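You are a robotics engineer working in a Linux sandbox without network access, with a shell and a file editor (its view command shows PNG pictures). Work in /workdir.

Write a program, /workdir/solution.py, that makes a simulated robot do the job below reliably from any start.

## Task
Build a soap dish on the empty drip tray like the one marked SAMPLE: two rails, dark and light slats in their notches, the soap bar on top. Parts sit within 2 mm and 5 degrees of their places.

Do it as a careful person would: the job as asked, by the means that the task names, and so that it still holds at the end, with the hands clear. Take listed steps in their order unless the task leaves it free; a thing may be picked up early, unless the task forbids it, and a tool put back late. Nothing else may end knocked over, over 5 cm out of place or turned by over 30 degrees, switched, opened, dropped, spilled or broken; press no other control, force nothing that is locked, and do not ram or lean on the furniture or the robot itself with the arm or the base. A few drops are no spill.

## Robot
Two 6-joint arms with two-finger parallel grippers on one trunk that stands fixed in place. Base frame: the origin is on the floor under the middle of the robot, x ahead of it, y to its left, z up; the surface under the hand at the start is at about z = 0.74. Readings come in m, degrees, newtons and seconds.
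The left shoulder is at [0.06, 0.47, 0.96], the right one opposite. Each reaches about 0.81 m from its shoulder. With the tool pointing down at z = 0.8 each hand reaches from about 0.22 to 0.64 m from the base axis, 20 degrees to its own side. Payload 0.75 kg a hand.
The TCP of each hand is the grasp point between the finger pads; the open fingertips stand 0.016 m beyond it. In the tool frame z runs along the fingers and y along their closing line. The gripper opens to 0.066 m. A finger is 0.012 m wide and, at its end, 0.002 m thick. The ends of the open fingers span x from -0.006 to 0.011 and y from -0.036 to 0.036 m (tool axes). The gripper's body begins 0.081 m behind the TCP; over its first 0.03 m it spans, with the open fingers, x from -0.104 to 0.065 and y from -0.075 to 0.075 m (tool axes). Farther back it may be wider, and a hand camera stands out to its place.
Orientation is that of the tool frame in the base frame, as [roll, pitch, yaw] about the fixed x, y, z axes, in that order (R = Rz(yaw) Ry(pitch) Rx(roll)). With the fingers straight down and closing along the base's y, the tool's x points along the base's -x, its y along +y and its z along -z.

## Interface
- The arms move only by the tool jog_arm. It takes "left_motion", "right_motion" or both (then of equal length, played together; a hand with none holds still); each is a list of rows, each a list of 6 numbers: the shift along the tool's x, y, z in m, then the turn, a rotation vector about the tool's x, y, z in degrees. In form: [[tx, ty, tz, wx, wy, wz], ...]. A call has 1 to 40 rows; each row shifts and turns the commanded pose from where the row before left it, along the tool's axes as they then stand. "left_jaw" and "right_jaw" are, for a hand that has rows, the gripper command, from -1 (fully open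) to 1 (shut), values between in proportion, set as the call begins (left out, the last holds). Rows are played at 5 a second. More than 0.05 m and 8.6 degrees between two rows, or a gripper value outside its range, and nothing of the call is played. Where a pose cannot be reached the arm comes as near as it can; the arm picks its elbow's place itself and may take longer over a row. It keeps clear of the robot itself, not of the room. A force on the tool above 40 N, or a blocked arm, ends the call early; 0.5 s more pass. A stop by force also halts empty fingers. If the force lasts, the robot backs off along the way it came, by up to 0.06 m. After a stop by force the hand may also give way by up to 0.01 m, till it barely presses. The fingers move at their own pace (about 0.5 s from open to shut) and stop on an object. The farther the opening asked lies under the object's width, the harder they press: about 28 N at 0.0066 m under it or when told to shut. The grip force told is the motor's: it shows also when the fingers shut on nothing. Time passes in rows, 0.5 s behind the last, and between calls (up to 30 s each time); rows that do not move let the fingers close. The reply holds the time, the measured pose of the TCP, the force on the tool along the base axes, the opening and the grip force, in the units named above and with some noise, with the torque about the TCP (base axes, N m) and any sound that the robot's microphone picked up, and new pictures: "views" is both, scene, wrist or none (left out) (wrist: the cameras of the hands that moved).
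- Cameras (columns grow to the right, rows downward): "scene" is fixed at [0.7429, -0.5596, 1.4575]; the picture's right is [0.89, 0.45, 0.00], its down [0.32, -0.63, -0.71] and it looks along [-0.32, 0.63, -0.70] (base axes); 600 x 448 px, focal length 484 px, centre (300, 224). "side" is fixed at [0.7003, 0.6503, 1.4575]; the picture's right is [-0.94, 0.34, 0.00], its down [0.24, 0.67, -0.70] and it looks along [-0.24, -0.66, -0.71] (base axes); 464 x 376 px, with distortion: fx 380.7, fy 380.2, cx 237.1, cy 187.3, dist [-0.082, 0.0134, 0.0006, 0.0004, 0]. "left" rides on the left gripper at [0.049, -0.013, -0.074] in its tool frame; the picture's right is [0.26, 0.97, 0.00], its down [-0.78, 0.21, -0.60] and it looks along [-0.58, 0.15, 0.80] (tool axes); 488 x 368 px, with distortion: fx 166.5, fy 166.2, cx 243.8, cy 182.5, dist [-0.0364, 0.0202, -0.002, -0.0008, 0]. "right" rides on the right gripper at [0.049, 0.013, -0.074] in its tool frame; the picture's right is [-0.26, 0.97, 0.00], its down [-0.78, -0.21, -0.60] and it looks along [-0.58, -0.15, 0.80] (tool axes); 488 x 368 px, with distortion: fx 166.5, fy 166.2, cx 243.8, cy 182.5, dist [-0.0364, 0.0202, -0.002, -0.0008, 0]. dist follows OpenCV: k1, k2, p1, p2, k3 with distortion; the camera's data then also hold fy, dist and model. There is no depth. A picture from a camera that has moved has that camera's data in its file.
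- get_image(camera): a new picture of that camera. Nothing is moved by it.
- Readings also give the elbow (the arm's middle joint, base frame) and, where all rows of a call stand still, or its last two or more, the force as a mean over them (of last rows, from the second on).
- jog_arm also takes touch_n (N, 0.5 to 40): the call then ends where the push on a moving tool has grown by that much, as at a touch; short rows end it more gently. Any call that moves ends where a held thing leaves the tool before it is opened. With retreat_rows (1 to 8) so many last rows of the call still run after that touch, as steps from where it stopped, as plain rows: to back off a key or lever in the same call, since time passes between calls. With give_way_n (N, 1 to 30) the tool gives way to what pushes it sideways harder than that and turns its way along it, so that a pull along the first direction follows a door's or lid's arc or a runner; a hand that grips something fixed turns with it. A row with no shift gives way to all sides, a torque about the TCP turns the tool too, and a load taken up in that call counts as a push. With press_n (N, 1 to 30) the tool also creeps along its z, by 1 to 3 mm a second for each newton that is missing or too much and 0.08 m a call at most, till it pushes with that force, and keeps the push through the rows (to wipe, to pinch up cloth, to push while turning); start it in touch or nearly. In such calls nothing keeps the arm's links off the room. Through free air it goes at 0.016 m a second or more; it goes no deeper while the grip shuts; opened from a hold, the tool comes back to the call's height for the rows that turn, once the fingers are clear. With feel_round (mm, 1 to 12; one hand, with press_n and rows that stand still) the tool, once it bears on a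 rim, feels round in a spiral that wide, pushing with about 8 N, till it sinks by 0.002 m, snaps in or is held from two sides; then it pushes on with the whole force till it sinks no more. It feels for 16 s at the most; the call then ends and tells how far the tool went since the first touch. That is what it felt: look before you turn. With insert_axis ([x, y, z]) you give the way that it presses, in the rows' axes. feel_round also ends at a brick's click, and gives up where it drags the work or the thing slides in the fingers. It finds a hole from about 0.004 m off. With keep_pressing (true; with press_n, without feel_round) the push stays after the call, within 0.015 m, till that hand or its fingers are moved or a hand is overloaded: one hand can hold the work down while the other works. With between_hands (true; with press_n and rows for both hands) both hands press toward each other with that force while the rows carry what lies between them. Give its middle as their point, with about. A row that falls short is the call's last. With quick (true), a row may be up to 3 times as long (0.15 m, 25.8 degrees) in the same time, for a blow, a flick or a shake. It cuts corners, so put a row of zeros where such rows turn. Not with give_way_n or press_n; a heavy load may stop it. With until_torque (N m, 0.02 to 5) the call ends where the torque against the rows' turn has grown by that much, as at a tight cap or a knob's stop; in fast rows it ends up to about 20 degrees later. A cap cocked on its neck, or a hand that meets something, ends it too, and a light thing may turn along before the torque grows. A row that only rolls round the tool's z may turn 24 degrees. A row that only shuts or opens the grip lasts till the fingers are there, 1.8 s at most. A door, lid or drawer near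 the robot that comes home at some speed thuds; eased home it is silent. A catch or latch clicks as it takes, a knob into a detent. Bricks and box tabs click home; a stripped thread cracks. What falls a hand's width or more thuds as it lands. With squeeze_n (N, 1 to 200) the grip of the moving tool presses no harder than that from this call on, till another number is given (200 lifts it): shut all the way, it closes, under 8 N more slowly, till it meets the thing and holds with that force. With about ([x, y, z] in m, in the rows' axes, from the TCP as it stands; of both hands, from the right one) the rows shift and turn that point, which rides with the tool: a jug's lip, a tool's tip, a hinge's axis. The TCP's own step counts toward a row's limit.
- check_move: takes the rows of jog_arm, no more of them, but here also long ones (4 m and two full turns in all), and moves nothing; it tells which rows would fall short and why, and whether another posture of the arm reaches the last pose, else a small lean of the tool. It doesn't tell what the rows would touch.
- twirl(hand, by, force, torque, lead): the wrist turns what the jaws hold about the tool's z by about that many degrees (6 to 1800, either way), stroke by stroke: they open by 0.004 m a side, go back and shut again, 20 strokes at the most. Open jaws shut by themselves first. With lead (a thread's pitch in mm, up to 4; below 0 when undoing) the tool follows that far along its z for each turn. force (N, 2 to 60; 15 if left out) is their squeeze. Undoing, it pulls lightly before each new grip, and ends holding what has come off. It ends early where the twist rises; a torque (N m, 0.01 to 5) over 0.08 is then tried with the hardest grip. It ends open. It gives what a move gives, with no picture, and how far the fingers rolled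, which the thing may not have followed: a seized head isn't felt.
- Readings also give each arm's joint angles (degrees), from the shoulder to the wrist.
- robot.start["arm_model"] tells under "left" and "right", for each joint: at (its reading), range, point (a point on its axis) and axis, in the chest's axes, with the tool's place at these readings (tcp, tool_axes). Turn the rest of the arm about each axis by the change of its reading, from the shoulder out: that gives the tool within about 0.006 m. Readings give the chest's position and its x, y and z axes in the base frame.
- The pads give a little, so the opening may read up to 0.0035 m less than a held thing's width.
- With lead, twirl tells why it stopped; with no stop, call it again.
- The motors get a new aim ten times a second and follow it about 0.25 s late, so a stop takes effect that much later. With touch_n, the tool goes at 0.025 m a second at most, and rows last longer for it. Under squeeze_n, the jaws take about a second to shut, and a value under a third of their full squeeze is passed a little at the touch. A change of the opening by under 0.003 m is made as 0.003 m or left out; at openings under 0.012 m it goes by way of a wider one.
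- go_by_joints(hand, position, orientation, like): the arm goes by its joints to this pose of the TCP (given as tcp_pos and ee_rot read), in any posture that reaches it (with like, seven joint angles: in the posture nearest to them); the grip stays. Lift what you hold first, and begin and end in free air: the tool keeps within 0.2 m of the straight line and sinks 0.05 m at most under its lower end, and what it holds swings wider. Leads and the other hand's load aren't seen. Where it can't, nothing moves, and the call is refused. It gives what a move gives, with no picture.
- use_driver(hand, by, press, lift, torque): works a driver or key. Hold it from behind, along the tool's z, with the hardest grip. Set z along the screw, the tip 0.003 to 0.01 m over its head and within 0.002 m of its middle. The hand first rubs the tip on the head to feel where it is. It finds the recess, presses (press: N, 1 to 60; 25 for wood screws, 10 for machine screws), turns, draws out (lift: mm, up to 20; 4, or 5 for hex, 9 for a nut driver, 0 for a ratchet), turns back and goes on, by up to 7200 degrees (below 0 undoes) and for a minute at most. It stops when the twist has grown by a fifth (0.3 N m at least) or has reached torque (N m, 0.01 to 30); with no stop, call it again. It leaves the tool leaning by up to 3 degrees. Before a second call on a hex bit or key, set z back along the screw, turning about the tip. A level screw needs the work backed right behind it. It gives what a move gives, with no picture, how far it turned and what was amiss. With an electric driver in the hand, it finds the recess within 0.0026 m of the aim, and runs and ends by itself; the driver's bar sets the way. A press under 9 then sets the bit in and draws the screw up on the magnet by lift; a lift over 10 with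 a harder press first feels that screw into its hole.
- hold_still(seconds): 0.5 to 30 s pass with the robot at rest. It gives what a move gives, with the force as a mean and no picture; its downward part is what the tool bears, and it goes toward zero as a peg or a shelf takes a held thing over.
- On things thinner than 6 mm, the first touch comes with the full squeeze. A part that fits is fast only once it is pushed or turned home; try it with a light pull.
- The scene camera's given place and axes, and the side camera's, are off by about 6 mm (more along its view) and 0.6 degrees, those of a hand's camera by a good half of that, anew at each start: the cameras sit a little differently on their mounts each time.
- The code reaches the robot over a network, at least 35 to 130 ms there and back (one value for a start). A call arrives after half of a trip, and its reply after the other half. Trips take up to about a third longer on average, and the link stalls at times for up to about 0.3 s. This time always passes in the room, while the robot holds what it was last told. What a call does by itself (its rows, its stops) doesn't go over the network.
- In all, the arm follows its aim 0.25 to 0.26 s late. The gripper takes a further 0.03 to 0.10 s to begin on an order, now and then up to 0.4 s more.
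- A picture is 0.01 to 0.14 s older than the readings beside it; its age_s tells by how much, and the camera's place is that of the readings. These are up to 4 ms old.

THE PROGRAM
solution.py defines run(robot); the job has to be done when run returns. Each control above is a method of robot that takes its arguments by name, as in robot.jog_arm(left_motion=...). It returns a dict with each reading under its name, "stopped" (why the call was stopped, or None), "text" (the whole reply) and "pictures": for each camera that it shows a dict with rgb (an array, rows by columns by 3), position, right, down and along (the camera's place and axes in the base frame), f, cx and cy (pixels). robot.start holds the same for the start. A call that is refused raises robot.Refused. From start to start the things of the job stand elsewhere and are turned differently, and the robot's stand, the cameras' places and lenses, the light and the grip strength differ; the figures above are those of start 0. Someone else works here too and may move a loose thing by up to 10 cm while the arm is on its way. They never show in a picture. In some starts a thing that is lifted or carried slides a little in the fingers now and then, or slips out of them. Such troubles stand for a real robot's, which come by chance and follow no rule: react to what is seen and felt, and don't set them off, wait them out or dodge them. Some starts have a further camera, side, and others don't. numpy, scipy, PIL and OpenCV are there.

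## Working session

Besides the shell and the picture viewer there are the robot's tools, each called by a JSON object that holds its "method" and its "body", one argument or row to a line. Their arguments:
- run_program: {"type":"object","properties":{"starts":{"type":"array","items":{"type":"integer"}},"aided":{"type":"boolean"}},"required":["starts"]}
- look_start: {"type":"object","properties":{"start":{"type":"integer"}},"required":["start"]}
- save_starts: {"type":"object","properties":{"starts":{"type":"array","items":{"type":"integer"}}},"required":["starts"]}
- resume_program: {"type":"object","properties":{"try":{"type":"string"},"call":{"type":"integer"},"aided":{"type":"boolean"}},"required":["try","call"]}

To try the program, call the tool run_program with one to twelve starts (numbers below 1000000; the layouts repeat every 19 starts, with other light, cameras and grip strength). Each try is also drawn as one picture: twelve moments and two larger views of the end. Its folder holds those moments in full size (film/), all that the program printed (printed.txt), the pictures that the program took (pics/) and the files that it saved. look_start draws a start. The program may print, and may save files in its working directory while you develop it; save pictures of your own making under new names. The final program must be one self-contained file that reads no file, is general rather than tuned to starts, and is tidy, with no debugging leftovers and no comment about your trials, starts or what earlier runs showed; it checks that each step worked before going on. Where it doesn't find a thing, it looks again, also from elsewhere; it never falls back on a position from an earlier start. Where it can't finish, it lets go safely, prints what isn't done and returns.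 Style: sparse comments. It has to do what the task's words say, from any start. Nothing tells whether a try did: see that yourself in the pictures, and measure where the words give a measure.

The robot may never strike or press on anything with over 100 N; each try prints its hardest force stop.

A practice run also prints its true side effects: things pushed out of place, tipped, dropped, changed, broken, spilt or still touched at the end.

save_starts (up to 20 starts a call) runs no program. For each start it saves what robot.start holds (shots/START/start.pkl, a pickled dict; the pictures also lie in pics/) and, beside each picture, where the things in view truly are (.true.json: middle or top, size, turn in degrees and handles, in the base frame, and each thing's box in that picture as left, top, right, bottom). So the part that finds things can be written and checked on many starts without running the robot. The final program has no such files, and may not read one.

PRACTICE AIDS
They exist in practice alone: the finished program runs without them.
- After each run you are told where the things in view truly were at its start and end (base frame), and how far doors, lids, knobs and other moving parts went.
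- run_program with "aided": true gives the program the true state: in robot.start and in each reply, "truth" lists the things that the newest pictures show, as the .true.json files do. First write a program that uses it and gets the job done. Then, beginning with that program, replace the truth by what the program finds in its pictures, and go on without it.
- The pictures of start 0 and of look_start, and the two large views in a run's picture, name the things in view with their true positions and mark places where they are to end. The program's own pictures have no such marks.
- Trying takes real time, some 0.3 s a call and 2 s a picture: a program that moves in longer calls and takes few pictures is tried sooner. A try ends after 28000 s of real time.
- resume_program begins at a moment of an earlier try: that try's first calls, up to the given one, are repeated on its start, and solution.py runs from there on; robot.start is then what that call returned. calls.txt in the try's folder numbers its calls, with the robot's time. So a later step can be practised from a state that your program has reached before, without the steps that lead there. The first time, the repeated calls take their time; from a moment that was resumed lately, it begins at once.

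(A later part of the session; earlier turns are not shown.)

```bash
cd /workdir && wc -l src/*.py && cat src/a_geom.py src/b_vis.py
```

```text
  185 src/a_geom.py
  297 src/b_vis.py
  150 src/c_arm.py
  118 src/d_plan.py
  174 src/e_find.py
  122 src/f_world.py
  124 src/g_plan.py
  301 src/h_job.py
 1471 total
"""Builds the soap dish on the drip tray: two rails, five slats and the soap bar."""
from collections import Counter, namedtuple
from functools import cached_property
from itertools import islice, product

import cv2
import numpy as np
from scipy.optimize import least_squares
from scipy.spatial.transform import Rotation

MM = 1e-3
DEG = np.pi / 180
TABLE = 0.74


# ---------------------------------------------------------------- poses

def rot(axis, angle):
    c, s = np.cos(angle), np.sin(angle)
    return np.array({"x": [[1, 0, 0], [0, c, -s], [0, s, c]], "y": [[c, 0, s], [0, 1, 0], [-s, 0, c]],
                     "z": [[c, -s, 0], [s, c, 0], [0, 0, 1]]}[axis])


def frame(R=np.eye(3), p=(0, 0, 0)):
    T = np.eye(4)
    T[:3, :3], T[:3, 3] = R, p
    return T


def shift(x=0.0, y=0.0, z=0.0):
    return frame(p=(x, y, z))


def turn(axis, angle):
    return frame(rot(axis, angle))


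def inv(T):
    return frame(T[:3, :3].T, -T[:3, :3].T @ T[:3, 3])


def apply(T, points):
    return np.asarray(points) @ T[:3, :3].T + T[:3, 3]


def exp(v):
    return frame(cv2.Rodrigues(np.array(v[3:6], float))[0], v[:3])


def log(T):
    return np.r_[T[:3, 3], Rotation.from_matrix(T[:3, :3]).as_rotvec()]


def exp_many(V):
    T = np.tile(np.eye(4), (len(V), 1, 1))
    T[:, :3, :3], T[:, :3, 3] = Rotation.from_rotvec(V[:, 3:]).as_matrix(), V[:, :3]
    return T


def on_table(x, y, yaw, height=0.0):
    return frame(rot("z", yaw), (x, y, TABLE + height))


def heading(T):
    return np.arctan2(T[1, 0], T[0, 0])


def wrap(angle, period=2 * np.pi):
    return (angle + period / 2) % period - period / 2


def spread(x, y, z, rx, ry, rz):
    """Standard deviations of a pose, from millimetres and degrees."""
    return np.r_[np.array([x, y, z]) * MM, np.array([rx, ry, rz]) * DEG]


# ---------------------------------------------------------------- shapes

class Shape:
    """A box with box-shaped cuts, centred on its origin, x along its length (given in mm)."""

    def __init__(self, size, cuts=(), spacing=3.5):
        self.half = np.array(size) * MM / 2
        cuts = np.clip(np.array(cuts, float).reshape(-1, 2, 3) * MM, -self.half, self.half)
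        grid = [np.unique(np.r_[-self.half[a], self.half[a], cuts[:, :, a].ravel()]) for a in range(3)]
        mids = np.stack(np.meshgrid(*[(g[1:] + g[:-1]) / 2 for g in grid], indexing="ij"), -1)
        solid = np.ones(mids.shape[:3], bool)
        for lo, hi in cuts:
            solid &= ~((mids > lo) & (mids < hi)).all(-1)
        self.boxes = np.array([[[grid[a][i[a] + k] for a in range(3)] for k in (0, 1)]
                               for i in np.argwhere(solid)])
        edges = []
        for a in range(3):
            b, c = (a + 1) % 3, (a + 2) % 3
            cells = np.pad(solid, 1).transpose(a, b, c)
            for j, k in np.ndindex(len(grid[b]), len(grid[c])):
                around = cells[:, j:j + 2, k:k + 2].reshape(-1, 4)
                code = around @ [1, 2, 4, 8] * (around.sum(1) % 2)
                breaks = np.flatnonzero(np.diff(code))
                for i0, i1 in zip(breaks[:-1], breaks[1:]):
                    if code[i1]:
                        edge = np.zeros((2, 3))
                        edge[:, a], edge[:, b], edge[:, c] = grid[a][[i0, i1]], grid[b][j], grid[c][k]
                        edges.append(edge)
        self.edges = np.array(edges)
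        self.corners = self.half * (np.array(list(np.ndindex(2, 2, 2))) * 2 - 1)
        ticks = [np.linspace(-h, h, 2 * int(2 * h / spacing / MM + 0.5) + 1)[1::2] for h in self.half]
        skin = []
        for a, axis in enumerate(np.eye(3)):
            points = np.array(list(product(*ticks[:a], grid[a], *ticks[a + 1:])))
            below, above = (np.pad(solid, 1)[tuple(map(np.searchsorted, grid, (points + k * axis).T))] for k in (-1e-5, 1e-5))
            skin.append(np.c_[points, np.outer(below * 1 - above, axis)][below != above])
        self.skin, self.outward = np.hsplit(np.vstack(skin), 2)


RAIL_OFFSET = 27 * MM
NOTCH_PITCH = 26 * MM
NOTCH_DEPTH = 5 * MM
GROOVE_DEPTH = 8 * MM
TRAY = Shape((148, 96, 16), [[(-64.8, low, 0.2), (64.8, high, 9)] for low, high in ((-32.7, -21.3), (-16.3, 16.3), (21.3, 32.7))])
SURROUND = Shape((175.4, 123.4, 7.4), [[(-74.7, -48.7, -9), (74.7, 48.7, 9)]])
RAIL = Shape((128, 10, 20), [[(26 * k - 6.1, -9, 5), (26 * k + 6.1, 9, 11)] for k in range(-2, 3)])
SLAT = Shape((88, 11, 18), [[(27 * k - 5.7, -9, -10), (27 * k + 5.7, 9, -4)] for k in (-1, 1)])
SOAP = Shape((78, 54, 24))
SHAPES = {"tray": TRAY, "surround": SURROUND, "rail": RAIL, "dark": SLAT, "light": SLAT, "soap": SOAP}
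FLOOR = TRAY.half[2] - GROOVE_DEPTH
SLAT_BOTTOM = FLOOR + 2 * RAIL.half[2] - 2 * NOTCH_DEPTH
Body = namedtuple("Body", "kind pose")
EMPTY_TRAY = [Body("tray", np.eye(4)), Body("surround", shift(z=-4.3 * MM))]


def placed(bodies, pose):
    return [Body(kind, pose @ at) for kind, at in bodies]


def alone(kind):
    return [Body(kind, np.eye(4))]


def stages(pattern):
    """The places in the tray's frame, in the order of the work."""
    rails = [Body("rail", shift(0, k * RAIL_OFFSET, FLOOR + RAIL.half[2])) for k in (-1, 1)]
    slats = [Body(kind, shift((k - 2) * NOTCH_PITCH, 0, SLAT_BOTTOM + SLAT.half[2]) @ turn("z", np.pi / 2))
             for k, kind in enumerate(pattern)]
    return rails, slats, [Body("soap", shift(z=SLAT_BOTTOM + 2 * SLAT.half[2] + SOAP.half[2]))]


# ---------------------------------------------------------------- arm kinematics

SIDE = {"left": 1.0, "right": -1.0}
ELBOW = np.array([0.0595, 0.0, 0.3])
UPPER, BEND = np.linalg.norm(ELBOW), np.arctan2(ELBOW[0], ELBOW[2])
FORE, TOOL = 0.3, 0.1998
Q_MIN = np.array([-20, -40, 20, -110, 12, -170]) * DEG
Q_MAX = np.array([110, 68.5, 160, 110, 120, 170]) * DEG


def shoulder(side):
    return np.array([0.06, 0.47 * side, 0.96])


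def links(side, q):
    """The elbow, the wrist and the tool's pose at joint angles q."""
    R = rot("z", -side * q[0]) @ rot("y", q[1])
    elbow = shoulder(side) + R @ ELBOW
    R = R @ rot("y", q[2])
    wrist = elbow + R[:, 2] * FORE
    R = R @ rot("z", -side * q[3]) @ rot("y", q[4]) @ rot("z", -side * q[5])
    return elbow, wrist, frame(R, wrist + R[:, 2] * TOOL)


def forward(side, q):
    return links(side, q)[2]


def solve(side, T):
    """Joint angles for a tool pose, with the elbow up; beyond the arm's length the elbow comes out straight."""
    w = T[:3, 3] - T[:3, 2] * TOOL - shoulder(side)
    c = np.clip((w @ w - UPPER ** 2 - FORE ** 2) / (2 * UPPER * FORE), -1, 1)
    b = np.arccos(c)
    waist = np.arctan2(w[1], w[0])
    lift = np.arctan2(np.hypot(w[0], w[1]), w[2]) - np.arctan2(FORE * np.sin(b), UPPER + FORE * c) - BEND
    M = (rot("z", waist) @ rot("y", lift + b + BEND)).T @ T[:3, :3]
    return np.array([-side * waist, lift, b + BEND, -side * np.arctan2(M[1, 2], M[0, 2]),
                     np.arccos(np.clip(M[2, 2], -1, 1)), -side * np.arctan2(M[2, 1], -M[2, 0])])


# ---------------------------------------------------------------- vision

# Tones: brightness, red over green and green over blue, as logarithms and against the table.
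TONES = {"tray": (-0.1, -0.4, -0.38), "surround": (0.3, -0.22, -0.27), "rail": (-0.15, 0.05, 0.03),
         "dark": (-0.57, 0.04, -0.12), "light": (0.24, -0.05, -0.04), "soap": (0.26, -0.33, -0.16)}
TONE_DOUBT = np.array([0.3, 0.06, 0.08])
TO_TONE = np.array([[1 / 3, 1, 0], [1 / 3, -1, 1], [1 / 3, 0, -1]], np.float32)
TABLE_POINTS = np.array(list(product(np.arange(0.28, 0.8, 0.015), np.arange(-0.28, 0.33, 0.015), [TABLE])))
Fit = namedtuple("Fit", "pose agree information")
Edges = namedtuple("Edges", "points ways steps owners")


class View:
    """One picture. `pose` (camera to base) starts as given and is refined by whoever knows better."""

    def __init__(self, picture):
        u, _, vt = np.linalg.svd(np.array([picture["right"], picture["down"], picture["along"]]).T)
        self.given = frame(u @ vt, picture["position"])
        self.pose = self.given
        self.rgb = np.asarray(picture["rgb"])
        self.size = np.array(self.rgb.shape[1::-1])
        self.f = np.array([picture["f"], picture.get("fy", picture["f"])])
        self.c = np.array([picture["cx"], picture["cy"]])
        self.k = np.array(picture.get("dist", np.zeros(5)), float)
        self.image = self.rgb.astype(np.float32)
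        self.blocked = np.zeros(self.rgb.shape[:2], np.uint8)
        self.tensors = {}

    def pixels(self, P):
        """Projects points given in the camera's frame."""
        z = np.maximum(P[..., 2], 1e-3)
        x, y, k = P[..., 0] / z, P[..., 1] / z, self.k
        r = np.minimum(x * x + y * y, 4.0)
        g = 1 + r * (k[0] + r * (k[1] + r * k[4]))
        return np.stack([x * g + 2 * k[2] * x * y + k[3] * (r + 2 * x * x),
                         y * g + k[2] * (r + 2 * y * y) + 2 * k[3] * x * y], -1) * self.f + self.c

    def project(self, points):
        return self.pixels(apply(inv(self.pose), points))

    def index(self, uv):
        i = np.clip(np.rint(uv), 0, self.size - 1).astype(int)
        return i[..., 1], i[..., 0]

    def shows(self, uv):
        return ((uv > 3) & (uv < self.size - 4)).all(-1) & (self.blocked[self.index(uv)] == 0)

    def block(self, points, margin=3):
        """Marks the convex hull of points (camera frame) as hidden behind the robot."""
        points = points[points[:, 2] > 2 * MM]
        if len(points) > 2:
            hull = cv2.convexHull(np.clip(self.pixels(points), -3000, 3000).astype(np.int32))
            cv2.fillConvexPoly(self.blocked, hull, 1)
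            cv2.polylines(self.blocked, [hull], True, 1, 2 * margin + 1)

    @cached_property
    def tone(self):
        tone = np.log(cv2.GaussianBlur(self.image, (0, 0), 0.8) + 8) @ TO_TONE
        uv = self.project(TABLE_POINTS)
        seen = self.shows(uv)
        tone -= np.median(tone[self.index(uv[seen])] if seen.any() else tone.reshape(-1, 3), axis=0)
        small, ground = tone[::4, ::4], 0
        for width in ((0.3, 0.04, 0.07), (0.15, 0.03, 0.05)):
            weight = np.exp(-0.5 * (((small - ground) / width) ** 2).sum(2))[..., None]
            ground = cv2.GaussianBlur(small * weight, (0, 0), 6) / (cv2.GaussianBlur(weight, (0, 0), 6)[..., None] + 1e-3)
        return tone - cv2.resize(ground, tuple(self.size)).astype(np.float32)

    @cached_property
    def teal(self):
        return np.clip((-self.tone @ [0, 1, 0.5] - 0.3) / 0.16, 0, 1)

    @cached_property
    def wooden(self):
        """From 0 to 1: pixels that may belong to a rail or a slat."""
        bright, red, green = np.moveaxis(self.tone, 2, 0)
        apart = np.sqrt(np.where(bright < 0, bright / 0.42, bright / 0.2) ** 2 + (red / 0.08) ** 2 + (green / 0.15) ** 2)
        return np.clip(1.6 * apart - 0.6, 0, 1) * np.clip((red + 0.5 * green + 0.24) / 0.08, 0, 1)

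    @cached_property
    def soapy(self):
        _, red, green = np.moveaxis(cv2.blur(self.tone, (3, 3)), 2, 0)
        stripes = np.clip((-red - 0.12) / 0.12, 0, 1) * np.clip((green + 0.32) / 0.08, 0, 1)
        return cv2.morphologyEx(stripes, cv2.MORPH_CLOSE, np.ones((7, 7), np.uint8))

    def likeness(self, tone, width):
        """From 0 to 1, for each pixel."""
        return np.exp(-0.5 * (np.maximum(abs(self.tone - tone) / width - 0.5, 0) ** 2).sum(2)).astype(np.float32)

    def cover(self, image, points, poses):
        """For each pose, the mean of the image over those points that are in sight."""
        T = inv(self.pose) @ poses
        uv = self.pixels(points @ np.swapaxes(T[:, :3, :3], 1, 2) + T[:, None, :3, 3])
        seen = self.shows(uv)
        return (image[self.index(uv)] * seen).sum(1) / np.maximum(seen.sum(1), 0.6 * len(points) + 1e-6)

    def edginess(self, uv, normal, blur):
        """From -1 to 1: how much the picture at uv looks like an edge with that normal."""
        if blur not in self.tensors:
            soft = cv2.GaussianBlur(np.sqrt(self.image + 4) * 16, (0, 0), blur)
            gx, gy = (cv2.Sobel(soft, -1, *d) * (blur / 8) for d in ((1, 0), (0, 1)))
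            self.tensors[blur] = np.stack([(gx * gx).sum(2), (gx * gy).sum(2), (gy * gy).sum(2)], -1)
        J = self.tensors[blur][self.index(uv)]
        nx, ny = normal[..., 0], normal[..., 1]
        square = J[..., 0] * nx * nx + 2 * J[..., 1] * nx * ny + J[..., 2] * ny * ny
        across, along = np.sqrt(np.abs(square)), np.sqrt(np.abs(J[..., 0] + J[..., 2] - square))
        return (across - along) / (across + along + 3.0) * self.shows(uv)

    def find_edges(self, uv, normal, steps, reach):
        """For each point, the edges along its normal: their offsets, and how well (0 to 1) they suit the expected step."""
        s = np.arange(-reach - 2.25, reach + 2.26, 0.5)
        along = np.arange(-2.0, 2.1)[:, None] * (normal[:, ::-1] * [1, -1])[:, None, None]
        grid = (uv[:, None, None] + s[:, None, None] * normal[:, None, None] + along).astype(np.float32)
        profile = cv2.remap(self.image, grid.reshape(len(uv), -1, 2), None, cv2.INTER_CUBIC, borderMode=cv2.BORDER_REPLICATE)
        profile = np.maximum(profile.reshape(len(uv), len(s), 5, 3).mean(2), 0)
        g = np.linalg.norm(profile[:, 3:] - profile[:, :-3], axis=2)
        a, b, c = g[:, 1:-3], g[:, 2:-2], g[:, 3:-1]
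        offsets = s[3:-4] + 0.25 + np.clip(0.25 * (a - c) / np.minimum(a - 2 * b + c, -1e-6), -0.25, 0.25)
        contrast = b * 8 / np.sqrt((profile[:, 5:-2] + profile[:, 2:-5]).mean(2) / 2 + 4)
        tone = np.log(profile + 8) @ TO_TONE / TONE_DOUBT
        size = (steps ** 2).sum(1, keepdims=True)
        lack = np.maximum(0.5 * size - ((tone[:, 7:] - tone[:, :-7]) * steps[:, None]).sum(2), 0)
        suits = np.exp(-0.5 * lack ** 2 / (1 + size + (0.15 * size) ** 2))
        return offsets, ((b >= a) & (b > c)) * np.clip((contrast - 2) / 8, 0, 1) * suits


def unit(vectors):
    return vectors / (np.linalg.norm(vectors, axis=-1, keepdims=True) + 1e-12)


def cast(eye, targets, bodies):
    """How far beyond each target the ray from the eye first meets a body, and the tone that it should show there."""
    rays = unit(targets - eye)
    depth, tone = np.full(len(rays), 9.0), np.zeros((len(rays), 3))
    for kind, pose in bodies:
        start, ways = apply(inv(pose), eye), rays @ pose[:3, :3] + 1e-12
        hull = (SHAPES[kind].corners[[0, -1]] - start) / ways[:, None]
        which = np.flatnonzero(hull.min(1).max(1) < hull.max(1).min(1))
        t = (SHAPES[kind].boxes - start) / ways[which, None, None]
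        enter = t.min(2)
        near = np.where((enter.max(2) < t.max(2).min(2)) & (enter.max(2) > 0), enter.max(2), 9.0)
        first = np.arange(len(which)), near.argmin(1)
        nearer = near[first] < depth[which]
        shade = 0.6 * (abs(pose[2, :3])[enter[first].argmax(1)] - 1)
        depth[which[nearer]], tone[which[nearer]] = near[first][nearer], TONES[kind] + np.outer(shade[nearer], (1, 0, 0))
    return depth - np.linalg.norm(targets - eye, axis=1), tone


def in_sight(view, points, bodies):
    keep = view.shows(view.project(points))
    keep[keep] = cast(view.pose[:3, 3], points[keep], bodies)[0] > -0.3 * MM
    return keep


def normals(view, T, points, ways):
    """Pixels and picture normals of edge points; T, or a stack of them, leads into the camera's frame."""
    R, p = np.swapaxes(T[..., :3, :3], -1, -2), T[..., None, :3, 3]
    uv = view.pixels(points @ R + p)
    return uv, unit(view.pixels((points + ways * 1e-4) @ R + p) - uv)[..., ::-1] * [-1, 1]


def edge_points(view, edges, T, spacing):
    """Points along edges, evenly spaced in the picture, with their directions and their edges' numbers."""
    ends = apply(T, edges)
    depth = np.maximum(ends[..., 2], 5 * MM)
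    length = np.linalg.norm(np.diff(ends[..., :2] / depth[..., None], axis=1)[:, 0], axis=1) * view.f[0]
    count = np.clip(length / spacing, length > 3.5, 60).astype(int) * (ends[..., 2].min(1) > 5 * MM)
    which = np.repeat(np.arange(len(edges)), count)
    u = (np.arange(len(which)) - np.repeat(np.cumsum(count) - count, count) + 0.5) / count[which]
    u = u * depth[which, 0] / (u * depth[which, 0] + (1 - u) * depth[which, 1])
    span = edges[which, 1] - edges[which, 0]
    return edges[which, 0] + u[:, None] * span, unit(span), which


def visible(view, model, pose, others=(), spacing=4):
    """The edges of a model (bodies in the frame of the pose) that the view shows, with the step in tone across them."""
    bodies, eye = [*placed(model, pose), *others], view.pose[:3, 3]
    edges = [apply(at, SHAPES[kind].edges) for kind, at in model]
    points, ways, which = edge_points(view, np.concatenate(edges), inv(view.pose) @ pose, spacing)
    keep = in_sight(view, apply(pose, points), bodies)
    points, ways, owners = points[keep], ways[keep], np.repeat(range(len(edges)), list(map(len, edges)))[which[keep]]
    spots = apply(pose, points)
    aside = unit(np.cross(spots - eye, ways @ pose[:3, :3].T)) * np.linalg.norm(spots - eye, axis=1)[:, None] * 0.3 / view.f[0]
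    steps = 0
    for sign in (-1, 1):
        beyond, tone = cast(eye, spots + sign * aside, bodies)
        shadow = np.minimum(beyond, spots[:, 2] - TABLE + 3 * MM)
        steps = steps + sign * (tone - np.outer((shadow > 2 * MM) & (shadow < 26 * MM), (0.2, 0, 0))) / TONE_DOUBT
    return Edges(points, ways, steps, owners)


def edge_merit(view, edges, poses, blur):
    return view.edginess(*normals(view, inv(view.pose) @ poses, *edges[:2]), blur).sum(1) / max(len(edges.points), 15)


def climb(merit, pose, sigma, pivot, tries):
    """Random search with shrinking steps; sigma is the pose's spread in the axes of pose @ pivot."""
    rng = np.random.default_rng(0)
    pool = np.zeros((1, 6))
    for scale, blur, count in ((1.0, 2.5, tries), (0.3, 2.0, tries // 2), (0.12, 1.2, tries // 3), (0.05, 1.2, tries // 3)):
        steps = np.vstack([pool, pool[np.arange(count) % len(pool)] + rng.normal(size=(count, 6)) * sigma * scale])
        poses = pose @ pivot @ exp_many(steps) @ inv(pivot)
        order = np.argsort(0.004 * ((steps / sigma) ** 2).sum(1) - merit(poses, blur))
        pool = steps[order[:12]]
    return poses[order[0]]


def seeds(J, offsets, suits, x, sigma, reach):
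    """Those of many random steps that bring the most edge points near fitting edges."""
    ticks = np.arange(-reach, reach + 0.1, 0.25)
    table = (suits[..., None] * np.exp(-0.5 * ((ticks - offsets[..., None]) / max(reach / 6, 0.8)) ** 2)).max(1)
    table[:, [0, -1]] = 0
    scatter = np.linalg.cholesky(np.linalg.inv(12 * J.T @ J / len(J) / reach ** 2 + np.diag(sigma ** -2.0)))
    steps = np.random.default_rng(0).normal(size=(4000, 6)) @ scatter.T
    merit = table[np.arange(len(J)), np.clip((steps @ J.T + reach) * 4 + 0.5, 0, len(ticks) - 1).astype(int)].mean(1)
    return steps[np.argsort(0.003 * (((x + steps) / sigma) ** 2).sum(1) - merit)[:30]]


def fit_edges(view, edges_at, pose, sigma, pivot=np.eye(4), prior=None, reach=5, count=1):
    """Fits edges to a fraction of a pixel, from up to `reach` pixels off; sigma counts in the axes of prior @ pivot.

    Of `count` bodies, all but the first may also slide a little by themselves."""
    prior = pose if prior is None else prior
    x, slides = log(inv(prior @ pivot) @ pose @ pivot), np.zeros(2 * count - 2)
    stiffness = np.diag(np.r_[sigma, np.full(len(slides), 0.6 * MM)] ** -2.0)

    def at(x):
        return prior @ pivot @ exp(x) @ inv(pivot)

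    for wide in (reach, 2, 2):
        points, ways, steps, owners = edges_at(at(x))
        if len(points) < 6:
            return Fit(at(x), 0.0, np.zeros((6, 6)))
        uv, normal = normals(view, inv(view.pose) @ at(x), points, ways)
        nudged = [at(x + d) for d in np.eye(6) * 1e-5] + [at(x) @ shift(x=1e-5), at(x) @ shift(y=1e-5)]
        J = np.stack([((view.project(apply(T, points)) - uv) * normal).sum(1) / 1e-5 for T in nudged], 1)
        J = np.hstack([J[:, :6], *(J[:, 6:] * (owners == k)[:, None] for k in range(1, count))])
        offsets, suits = view.find_edges(uv, normal, steps, wide)
        order = np.argsort(-suits, axis=1)[:, :wide]
        offsets, suits = (np.take_along_axis(a, order, 1) for a in (offsets, suits))
        gap = uv[:, None] - uv
        across = abs((gap * normal).sum(2))
        clear = np.where(((across > 0.3) & (across < 2.5) & ((gap ** 2).sum(2) < 16)).any(1), 0.3, 1.0)
        moves = np.r_[np.zeros(6), slides][None]
        if wide > 2:
            moves = np.vstack([moves, np.pad(seeds(J[:, :6], offsets, suits, x, sigma, wide), ((0, 0), (0, len(slides))))])
        for width in (1.5, 1.2, 1.0, 0.8, 0.7, 0.6, 0.5, 0.5)[-8 if wide > 2 else -4:]:
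            miss = offsets - (moves @ J.T)[..., None]
            near = suits / (1 + (miss / width) ** 2)
            which = np.arange(len(J)), near.argmax(2)
            weight = clear * near.max(2) ** 2 / (suits[which] + 1e-9)
            matrices = J.T * weight[:, None] @ J + stiffness
            moves = np.linalg.solve(matrices, ((weight * offsets[which]) @ J - stiffness[:, :6] @ x)[..., None])[..., 0]
        best = (near.max(2) @ clear - (((x + moves[:, :6]) / sigma) ** 2).sum(1)).argmax()
        x, slides = x + moves[best, :6], moves[best, 6:]
    expected = clear * np.clip(np.linalg.norm(steps, axis=1) / 1.5, 0.15, 1)
    agree = expected @ ((abs(miss[best]) < 0.8) & (suits > 0.3)).any(1) / max(expected.sum(), 8)
    KEEP[:] = [points, ways, steps, owners, J, weight[best], offsets[which][best], moves[best], normal, uv, suits[which][best]]
    return Fit(at(x), agree, np.linalg.inv(np.linalg.inv(matrices[best])[:6, :6]) - stiffness[:6, :6])


KEEP = []


def align(view, model, pose, sigma, others=(), pivot=np.eye(4), prior=None, reach=5):
    return fit_edges(view, lambda at: visible(view, model, at, others), pose, sigma, pivot, prior, reach, len(model))


# One finger in the tool's frame, y counted from its pad: three sharp edges and three convex lumps.
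FINGER_EDGES = MM * np.array([[(10.08, 0.19, 16.63), (2.48, 0.0, 16.3)], [(-1.62, 0.26, 15.05), (-22.83, 6.08, -44.0)],
                              [(8.79, 2.62, 15.85), (13.79, 12.41, -8.2)]])
FINGER_LUMPS = [MM * np.array(lump) for lump in (
    [(10, 0, 16.6), (9, 2.6, 16), (-1, 0, 16), (-1, 2.6, 16), (-27, 7, -55), (-27, 26, -55), (20, 5, -38), (20, 25, -38)],
    [(x, y, z) for x, z in ((20, -37), (25.5, -40), (28, -46), (27, -55), (20, -60)) for y in (6, 28)],
    [(x, y, z) for x in (-25, 0, 21) for y in (7, 20, 36) for z in (-56, -68)])]


def both_fingers(points, gap):
    one = points + [0, gap / 2, 0]
    return np.concatenate([one, one * [1, -1, 1]])


def block_fingers(view, mount, gap):
    for lump in FINGER_LUMPS:
        for points in np.split(both_fingers(lump, gap), 2):
            view.block(apply(inv(mount), points))


def find_mount(view, mount, gap):
    """Where the hand camera truly sits on the tool, from the outline of the open fingers, and how well they fit."""
    tool = view.pose @ inv(mount)
    points, ways, _ = edge_points(view, both_fingers(FINGER_EDGES, gap), inv(mount), 3)
    edges, sigma = Edges(points, ways, np.zeros_like(points), None), spread(4.5, 4.5, 4.5, 0.2, 0.2, 0.2)
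    rough = climb(lambda poses, blur: edge_merit(view, edges, poses, blur), tool, sigma, mount, 4000)
    fit = fit_edges(view, lambda at: edges, rough, sigma, mount, tool, 3)
    return inv(fit.pose) @ view.pose, fit.agree
```

```bash
cd /workdir && cat src/c_arm.py src/d_plan.py
```

```text
# ---------------------------------------------------------------- hands

class Trouble(Exception):
    """A step did not work out."""


OPEN = 66 * MM
# The readings' errors: six joint offsets, then the shift and turn of the arm's base against the tray.
ERROR_SPREAD = np.r_[np.array([1.0, 0.3, 0.3, 2.5, 1.5, 3.0]) * DEG, np.array([15, 15, 2]) * MM, 1.0 * DEG]
ERROR_DRIFT = np.r_[np.array([0.02, 0.02, 0.02, 0.08, 0.08, 0.08]) * DEG, np.array([0.3, 0.3, 0.15]) * MM, 0.01 * DEG]
# How far each joint's command has to lead it: against gravity, and against friction in the way that it goes.
SAG = np.array([0.0, -1.1, 0.35, 0.0, -0.45, 0.0]) * DEG
FRICTION = np.array([0.13, 1.3, 0.38, 0.12, 0.16, 0.15]) * DEG
REVERSAL = np.array([0.02, 0.08, 0.15, 0.05, 0.1, 0.1]) * DEG


def reachable(q):
    return bool((q >= Q_MIN).all() and (q <= Q_MAX).all())


def between(a, b, share):
    """The pose that far along the straight way from a to b."""
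    return a @ exp(log(inv(a) @ b) * share)


class Hand:
    """One arm, moved in true poses: the errors of its readings are learnt from pictures of the tray."""

    def __init__(self, robot, name):
        self.robot, self.name, self.side = robot, name, SIDE[name]
        self.error, self.doubt = np.zeros(10), np.diag(ERROR_SPREAD ** 2)
        self.take(robot.start)
        self.aim = self.learnt_at = self.read
        self.mount = inv(self.read) @ View(robot.start["pictures"][name]).given
        self.trim, self.way = np.zeros((2, 6)), np.ones(6, int)
        self.hold = None

    def take(self, reply):
        reading = {key[len(self.name) + 1:]: value for key, value in reply.items() if key.startswith(self.name)}
        self.read = frame(Rotation.from_euler("xyz", reading["ee_rot"], degrees=True).as_matrix(), reading["tcp_pos"])
        self.q = solve(self.side, self.read)
        self.gap = reading["finger_gap"]
        self.force = np.array(reading.get("mean force", reading["ft_force"]))

    def base(self, error):
        return shift(*shoulder(self.side)) @ frame(rot("z", error[9]), error[6:9]) @ shift(*-shoulder(self.side))

    def pose_at(self, q, error=None):
        error = self.error if error is None else error
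        return self.base(error) @ forward(self.side, q + error[:6])

    @property
    def pose(self):
        return self.pose_at(self.q)

    def joints(self, pose):
        q = solve(self.side, inv(self.base(self.error)) @ pose) - self.error[:6]
        return np.r_[q[:5], wrap(q[5])]

    def play(self, aims, opening=None, rest=1, step=0.04, **options):
        """Leads the commanded pose through aims, given as the arm reads them."""
        rows = []
        for aim in aims:
            way = log(inv(self.aim) @ aim)
            count = int(max(np.linalg.norm(way[:3]) / step, np.linalg.norm(way[3:]) / (8.4 * DEG))) + 1
            stops = [between(self.aim, aim, k / count) for k in range(count + 1)]
            rows += [(log(inv(a) @ b) / [1, 1, 1, DEG, DEG, DEG]).tolist() for a, b in zip(stops, stops[1:])]
            self.aim = aim
        rows += [[0.0] * 6] * rest
        if opening is not None:
            options[self.name + "_jaw"] = float(np.clip(1 - 2 * opening / OPEN, -1, 1))
        for k in range(0, len(rows), 40):
            reply = self.robot.jog_arm(**{self.name + "_motion": rows[k:k + 40]}, **options)
            self.take(reply)
            if reply["stopped"] or "short by" in reply["text"]:
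                self.aim = self.read
                raise Trouble(f"the {self.name} arm was stopped: {reply['stopped'] or reply['text'][:300]}")
        return reply

    def follow(self, path, opening=None, rest=1):
        """Moves through joint angles, each joint led by its friction in the way that it goes."""
        way, furthest, aims = np.where(path[0] > self.q, 1, -1), self.q, []
        for q in [self.q, *path]:
            way = np.where((q - furthest) * way < -REVERSAL, -way, way)
            furthest = np.maximum(furthest * way, q * way) * way
            aims.append(forward(self.side, q + self.lag(q, way)))
        self.play(aims, opening, rest)
        self.way = way

    def lag(self, q, way):
        return SAG + FRICTION * way + self.trim[(way + 1) // 2, range(6)]

    def go(self, *poses, opening=None, step=4 * MM, rest=1):
        """Moves straight from pose to pose; one that lies inside a thing presses on it."""
        path = []
        for start, pose in zip((self.pose, *poses), poses):
            way = log(inv(start) @ pose)
            count = int(max(np.linalg.norm(way[:3]) / step, np.linalg.norm(way[3:]) / (5 * DEG))) + 1
            path += [self.joints(between(start, pose, k / count)) for k in range(1, count + 1)]
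        self.follow(path, opening, rest)

    def settle(self, pose, within=None, tries=5, step=4 * MM):
        """Goes to a pose in free air, again till it is within these distances along the tool's level axes."""
        for _ in range(tries):
            self.go(pose, step=step)
            miss = self.joints(pose) - self.q
            self.trim += np.clip(miss, -DEG, DEG) * np.where([self.way < 0, self.way > 0], 0.35, 0.1)
            level = turn("z", np.arctan2(-pose[0, 1], pose[1, 1]))
            if within is None or (abs(apply(inv(level), self.pose[:3, 3] - pose[:3, 3])) < np.array(within) * MM).all():
                break

    def ease(self):
        """Takes the push out of the arm, so that friction holds it when the fingers open."""
        self.play([forward(self.side, self.q + 0.85 * self.lag(self.q, self.way) + 0.15 * self.lag(self.q, -self.way))])

    def grip(self, opening, rest=3, **options):
        self.play([], opening, rest, **options)

    def holds(self, shape):
        self.grip(0, rest=2)
        return abs(self.gap + 1 * MM - 2 * shape.half[1]) < 3 * MM

    def look(self):
        return self.place(View(self.play([], views="wrist")["pictures"][self.name]))

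    def place(self, view):
        view.pose = self.pose @ self.mount
        view.blocked[:] = 0
        block_fingers(view, self.mount, self.gap)
        return view

    def learn(self, view, fit, truth, slack):
        """A Kalman update from a thing that was fitted in the view and whose pose is known but for the slack."""
        seen = self.mount @ inv(view.pose) @ fit.pose
        noise = 2 * np.linalg.inv(fit.information + np.eye(6)) + np.diag(slack ** 2)
        moved = np.linalg.norm(log(inv(self.learnt_at) @ self.read) / spread(40, 40, 40, 15, 15, 25))
        doubt, error, self.learnt_at = self.doubt + np.diag((ERROR_DRIFT * (1 + moved)) ** 2), self.error, self.read

        def miss(error):
            return log(inv(self.pose_at(self.q, error) @ seen) @ truth)

        for _ in range(3):
            J = np.stack([(miss(error + d) - miss(error)) / 1e-6 for d in np.eye(10) * 1e-6], 1)
            gain = doubt @ J.T @ np.linalg.inv(J @ doubt @ J.T + noise)
            error = self.error - gain @ (miss(error) + J @ (self.error - error))
        self.error, self.doubt = error, (np.eye(10) - gain @ J) @ doubt
        view.pose = self.pose @ self.mount
        return self.pose @ seen


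# ---------------------------------------------------------------- room for the hand

def cloud(corners, spacing):
    """Points on the lines between all the corners of a convex lump (mm)."""
    corners = np.array(corners, float)
    points = np.concatenate([np.linspace(a, b, int(np.linalg.norm(b - a) / spacing) + 2)
                             for k, a in enumerate(corners) for b in corners[:k]])
    return points[np.unique(np.round(points / spacing), axis=0, return_index=True)[1]] * MM


def brick(xs, ys, zs):
    return [(x, y, z) for x in xs for y in ys for z in zs]


FINGER = np.concatenate([MM * np.array(brick((-1, 10), (0, 2.6), (16.5,))), cloud(FINGER_LUMPS[0] / MM, 7),
                         cloud(brick((-25, 27), (7, 36), (-68, -45)), 18)])
PALM = np.concatenate([cloud(brick((-25, 25), (-75, 75), (-111, -81)), 20), cloud(brick((35, 65), (-25, 25), (-95, -65)), 20),
                       cloud(brick((-30, 30), (-35, 35), (-215, -111)), 30),
                       cloud([(x, y, z) for y in (-22, 22) for x, z in ((-103, -95), (-63, -113), (-112, -117))], 12)])
TIP = np.array([4.5, 0, 16.5]) * MM
Box = namedtuple("Box", "half pose")
STAND = [Box(np.array([0.3, 0.7, 0.03]), shift(-0.11, 0, 0.81)), Box(np.array([0.1, 0.06, 0.5]), shift(-0.02, 0, 1.2)),
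         *(Box(np.array([0.1, 0.1, 0.1]), shift(0.06, y, 0.92)) for y in (-0.47, 0.47))]


def hand_points(opening):
    return np.concatenate([both_fingers(FINGER, opening), PALM])


def clearance(points, poses, boxes):
    """The least distance between the boxes and points that ride along the poses."""
    points = np.concatenate([apply(pose, points) for pose in poses])
    least = 1.0
    for half, pose in boxes:
        out = np.maximum(abs((points - pose[:3, 3]) @ pose[:3, :3]) - half, 0)
        least = min(least, np.sqrt((out * out).sum(1).min()))
    return least


def raised(pose, height):
    return shift(z=height) @ pose


def facing(way, lean):
    """The tool's axes, leaning toward a heading with the hand camera ahead."""
    return turn("z", way) @ turn("y", -lean) @ turn("x", np.pi)


def grasp(shape, along, depth, lean, roll=0.0):
    """The tool in a part's frame, the fingertips that far along it and that far under its top."""
    return shift(along, 0, shape.half[2] - depth) @ turn("x", roll) @ facing(0, lean) @ shift(*-TIP)


def tipped(shape, roll):
    """Tips a part over its lower long edge."""
    edge = shape.half * [0, -np.sign(roll), -1]
    return shift(*edge) @ turn("x", roll) @ shift(*-edge)


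def levelled(pose):
    """Rolls a part's pose about its length to the nearest quarter turn."""
    return pose @ turn("x", -wrap(np.arctan2(pose[2, 1], pose[2, 2]), np.pi / 2))


def ends(pose):
    return pose, pose @ turn("z", np.pi)


def nearer_end(pose, like):
    return max(ends(pose), key=lambda end: end[:3, 0] @ like[:3, 0])


def swing(side, start, goal, laps):
    """Poses that take the wrist round the shoulder and turn the tool about the vertical."""
    ends, leans = [], []
    for pose in (start, goal):
        w = pose[:3, 3] - pose[:3, 2] * TOOL - shoulder(side)
        yaw = np.arctan2(pose[1, 1], pose[0, 1])
        ends.append(np.array([np.hypot(w[0], w[1]), np.arctan2(w[1], w[0]), w[2], yaw]))
        leans.append(turn("z", -yaw) @ frame(pose[:3, :3]))
    change = ends[1] - ends[0]
    change[3] = wrap(change[3]) + 2 * np.pi * laps
    bend = np.linalg.norm(log(inv(leans[0]) @ leans[1])[3:])
    count = int(max((abs(change) / [0.035, 4 * DEG, 0.035, 7.5 * DEG]).max(), bend / (6 * DEG))) + 2
    poses = []
    for share in np.arange(1, count + 1) / count:
        radius, azimuth, z, yaw = ends[0] + change * share
        wrist = shoulder(side) + [radius * np.cos(azimuth), radius * np.sin(azimuth), z]
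        poses.append(shift(*wrist) @ turn("z", yaw) @ between(*leans, share) @ shift(z=TOOL))
    return poses


def column(pose, height):
    count = int(abs(height) / 0.025) + 1
    return [raised(pose, height * k / count) for k in range(count + 1)]


def route(hand, goal, points, boxes):
    """Joint angles along the lowest clear way to the goal: up, round and down."""
    start = hand.pose
    for level in TABLE + np.array([0.062, 0.08, 0.1, 0.13, 0.17, 0.22]):
        up, down = (column(pose, max(level - pose[2, 3], 0)) for pose in (start, goal))
        for laps in (0, 1, -1):
            across = swing(hand.side, up[-1], down[-1], laps)
            path = np.array([hand.joints(pose) for pose in up[1:] + across + down[-2::-1]])
            low, high = np.minimum(Q_MIN, hand.q) - DEG, np.maximum(Q_MAX, hand.q) + DEG
            if (path >= low).all() and (path <= high).all() and abs(np.diff(path, axis=0)).max() < 30 * DEG:
                if clearance(points, across, boxes) > 14 * MM:
                    return path
    up, down = (column(pose, max(TABLE + 0.24 - pose[2, 3], 0)) for pose in (start, goal))
    up, down = ([q for q in map(hand.joints, poses) if q[2] > Q_MIN[2] - DEG] for poses in (up, down))
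    count = int(abs(down[-1] - up[-1]).max() / (4 * DEG)) + 2
    across = np.linspace(up[-1], down[-1], count)
    if clearance(points, [hand.pose_at(q) for q in across], boxes) < 14 * MM:
        raise Trouble(f"the {hand.name} arm has no clear way")
    return np.array(up[1:] + list(across[1:]) + down[-2::-1])
```

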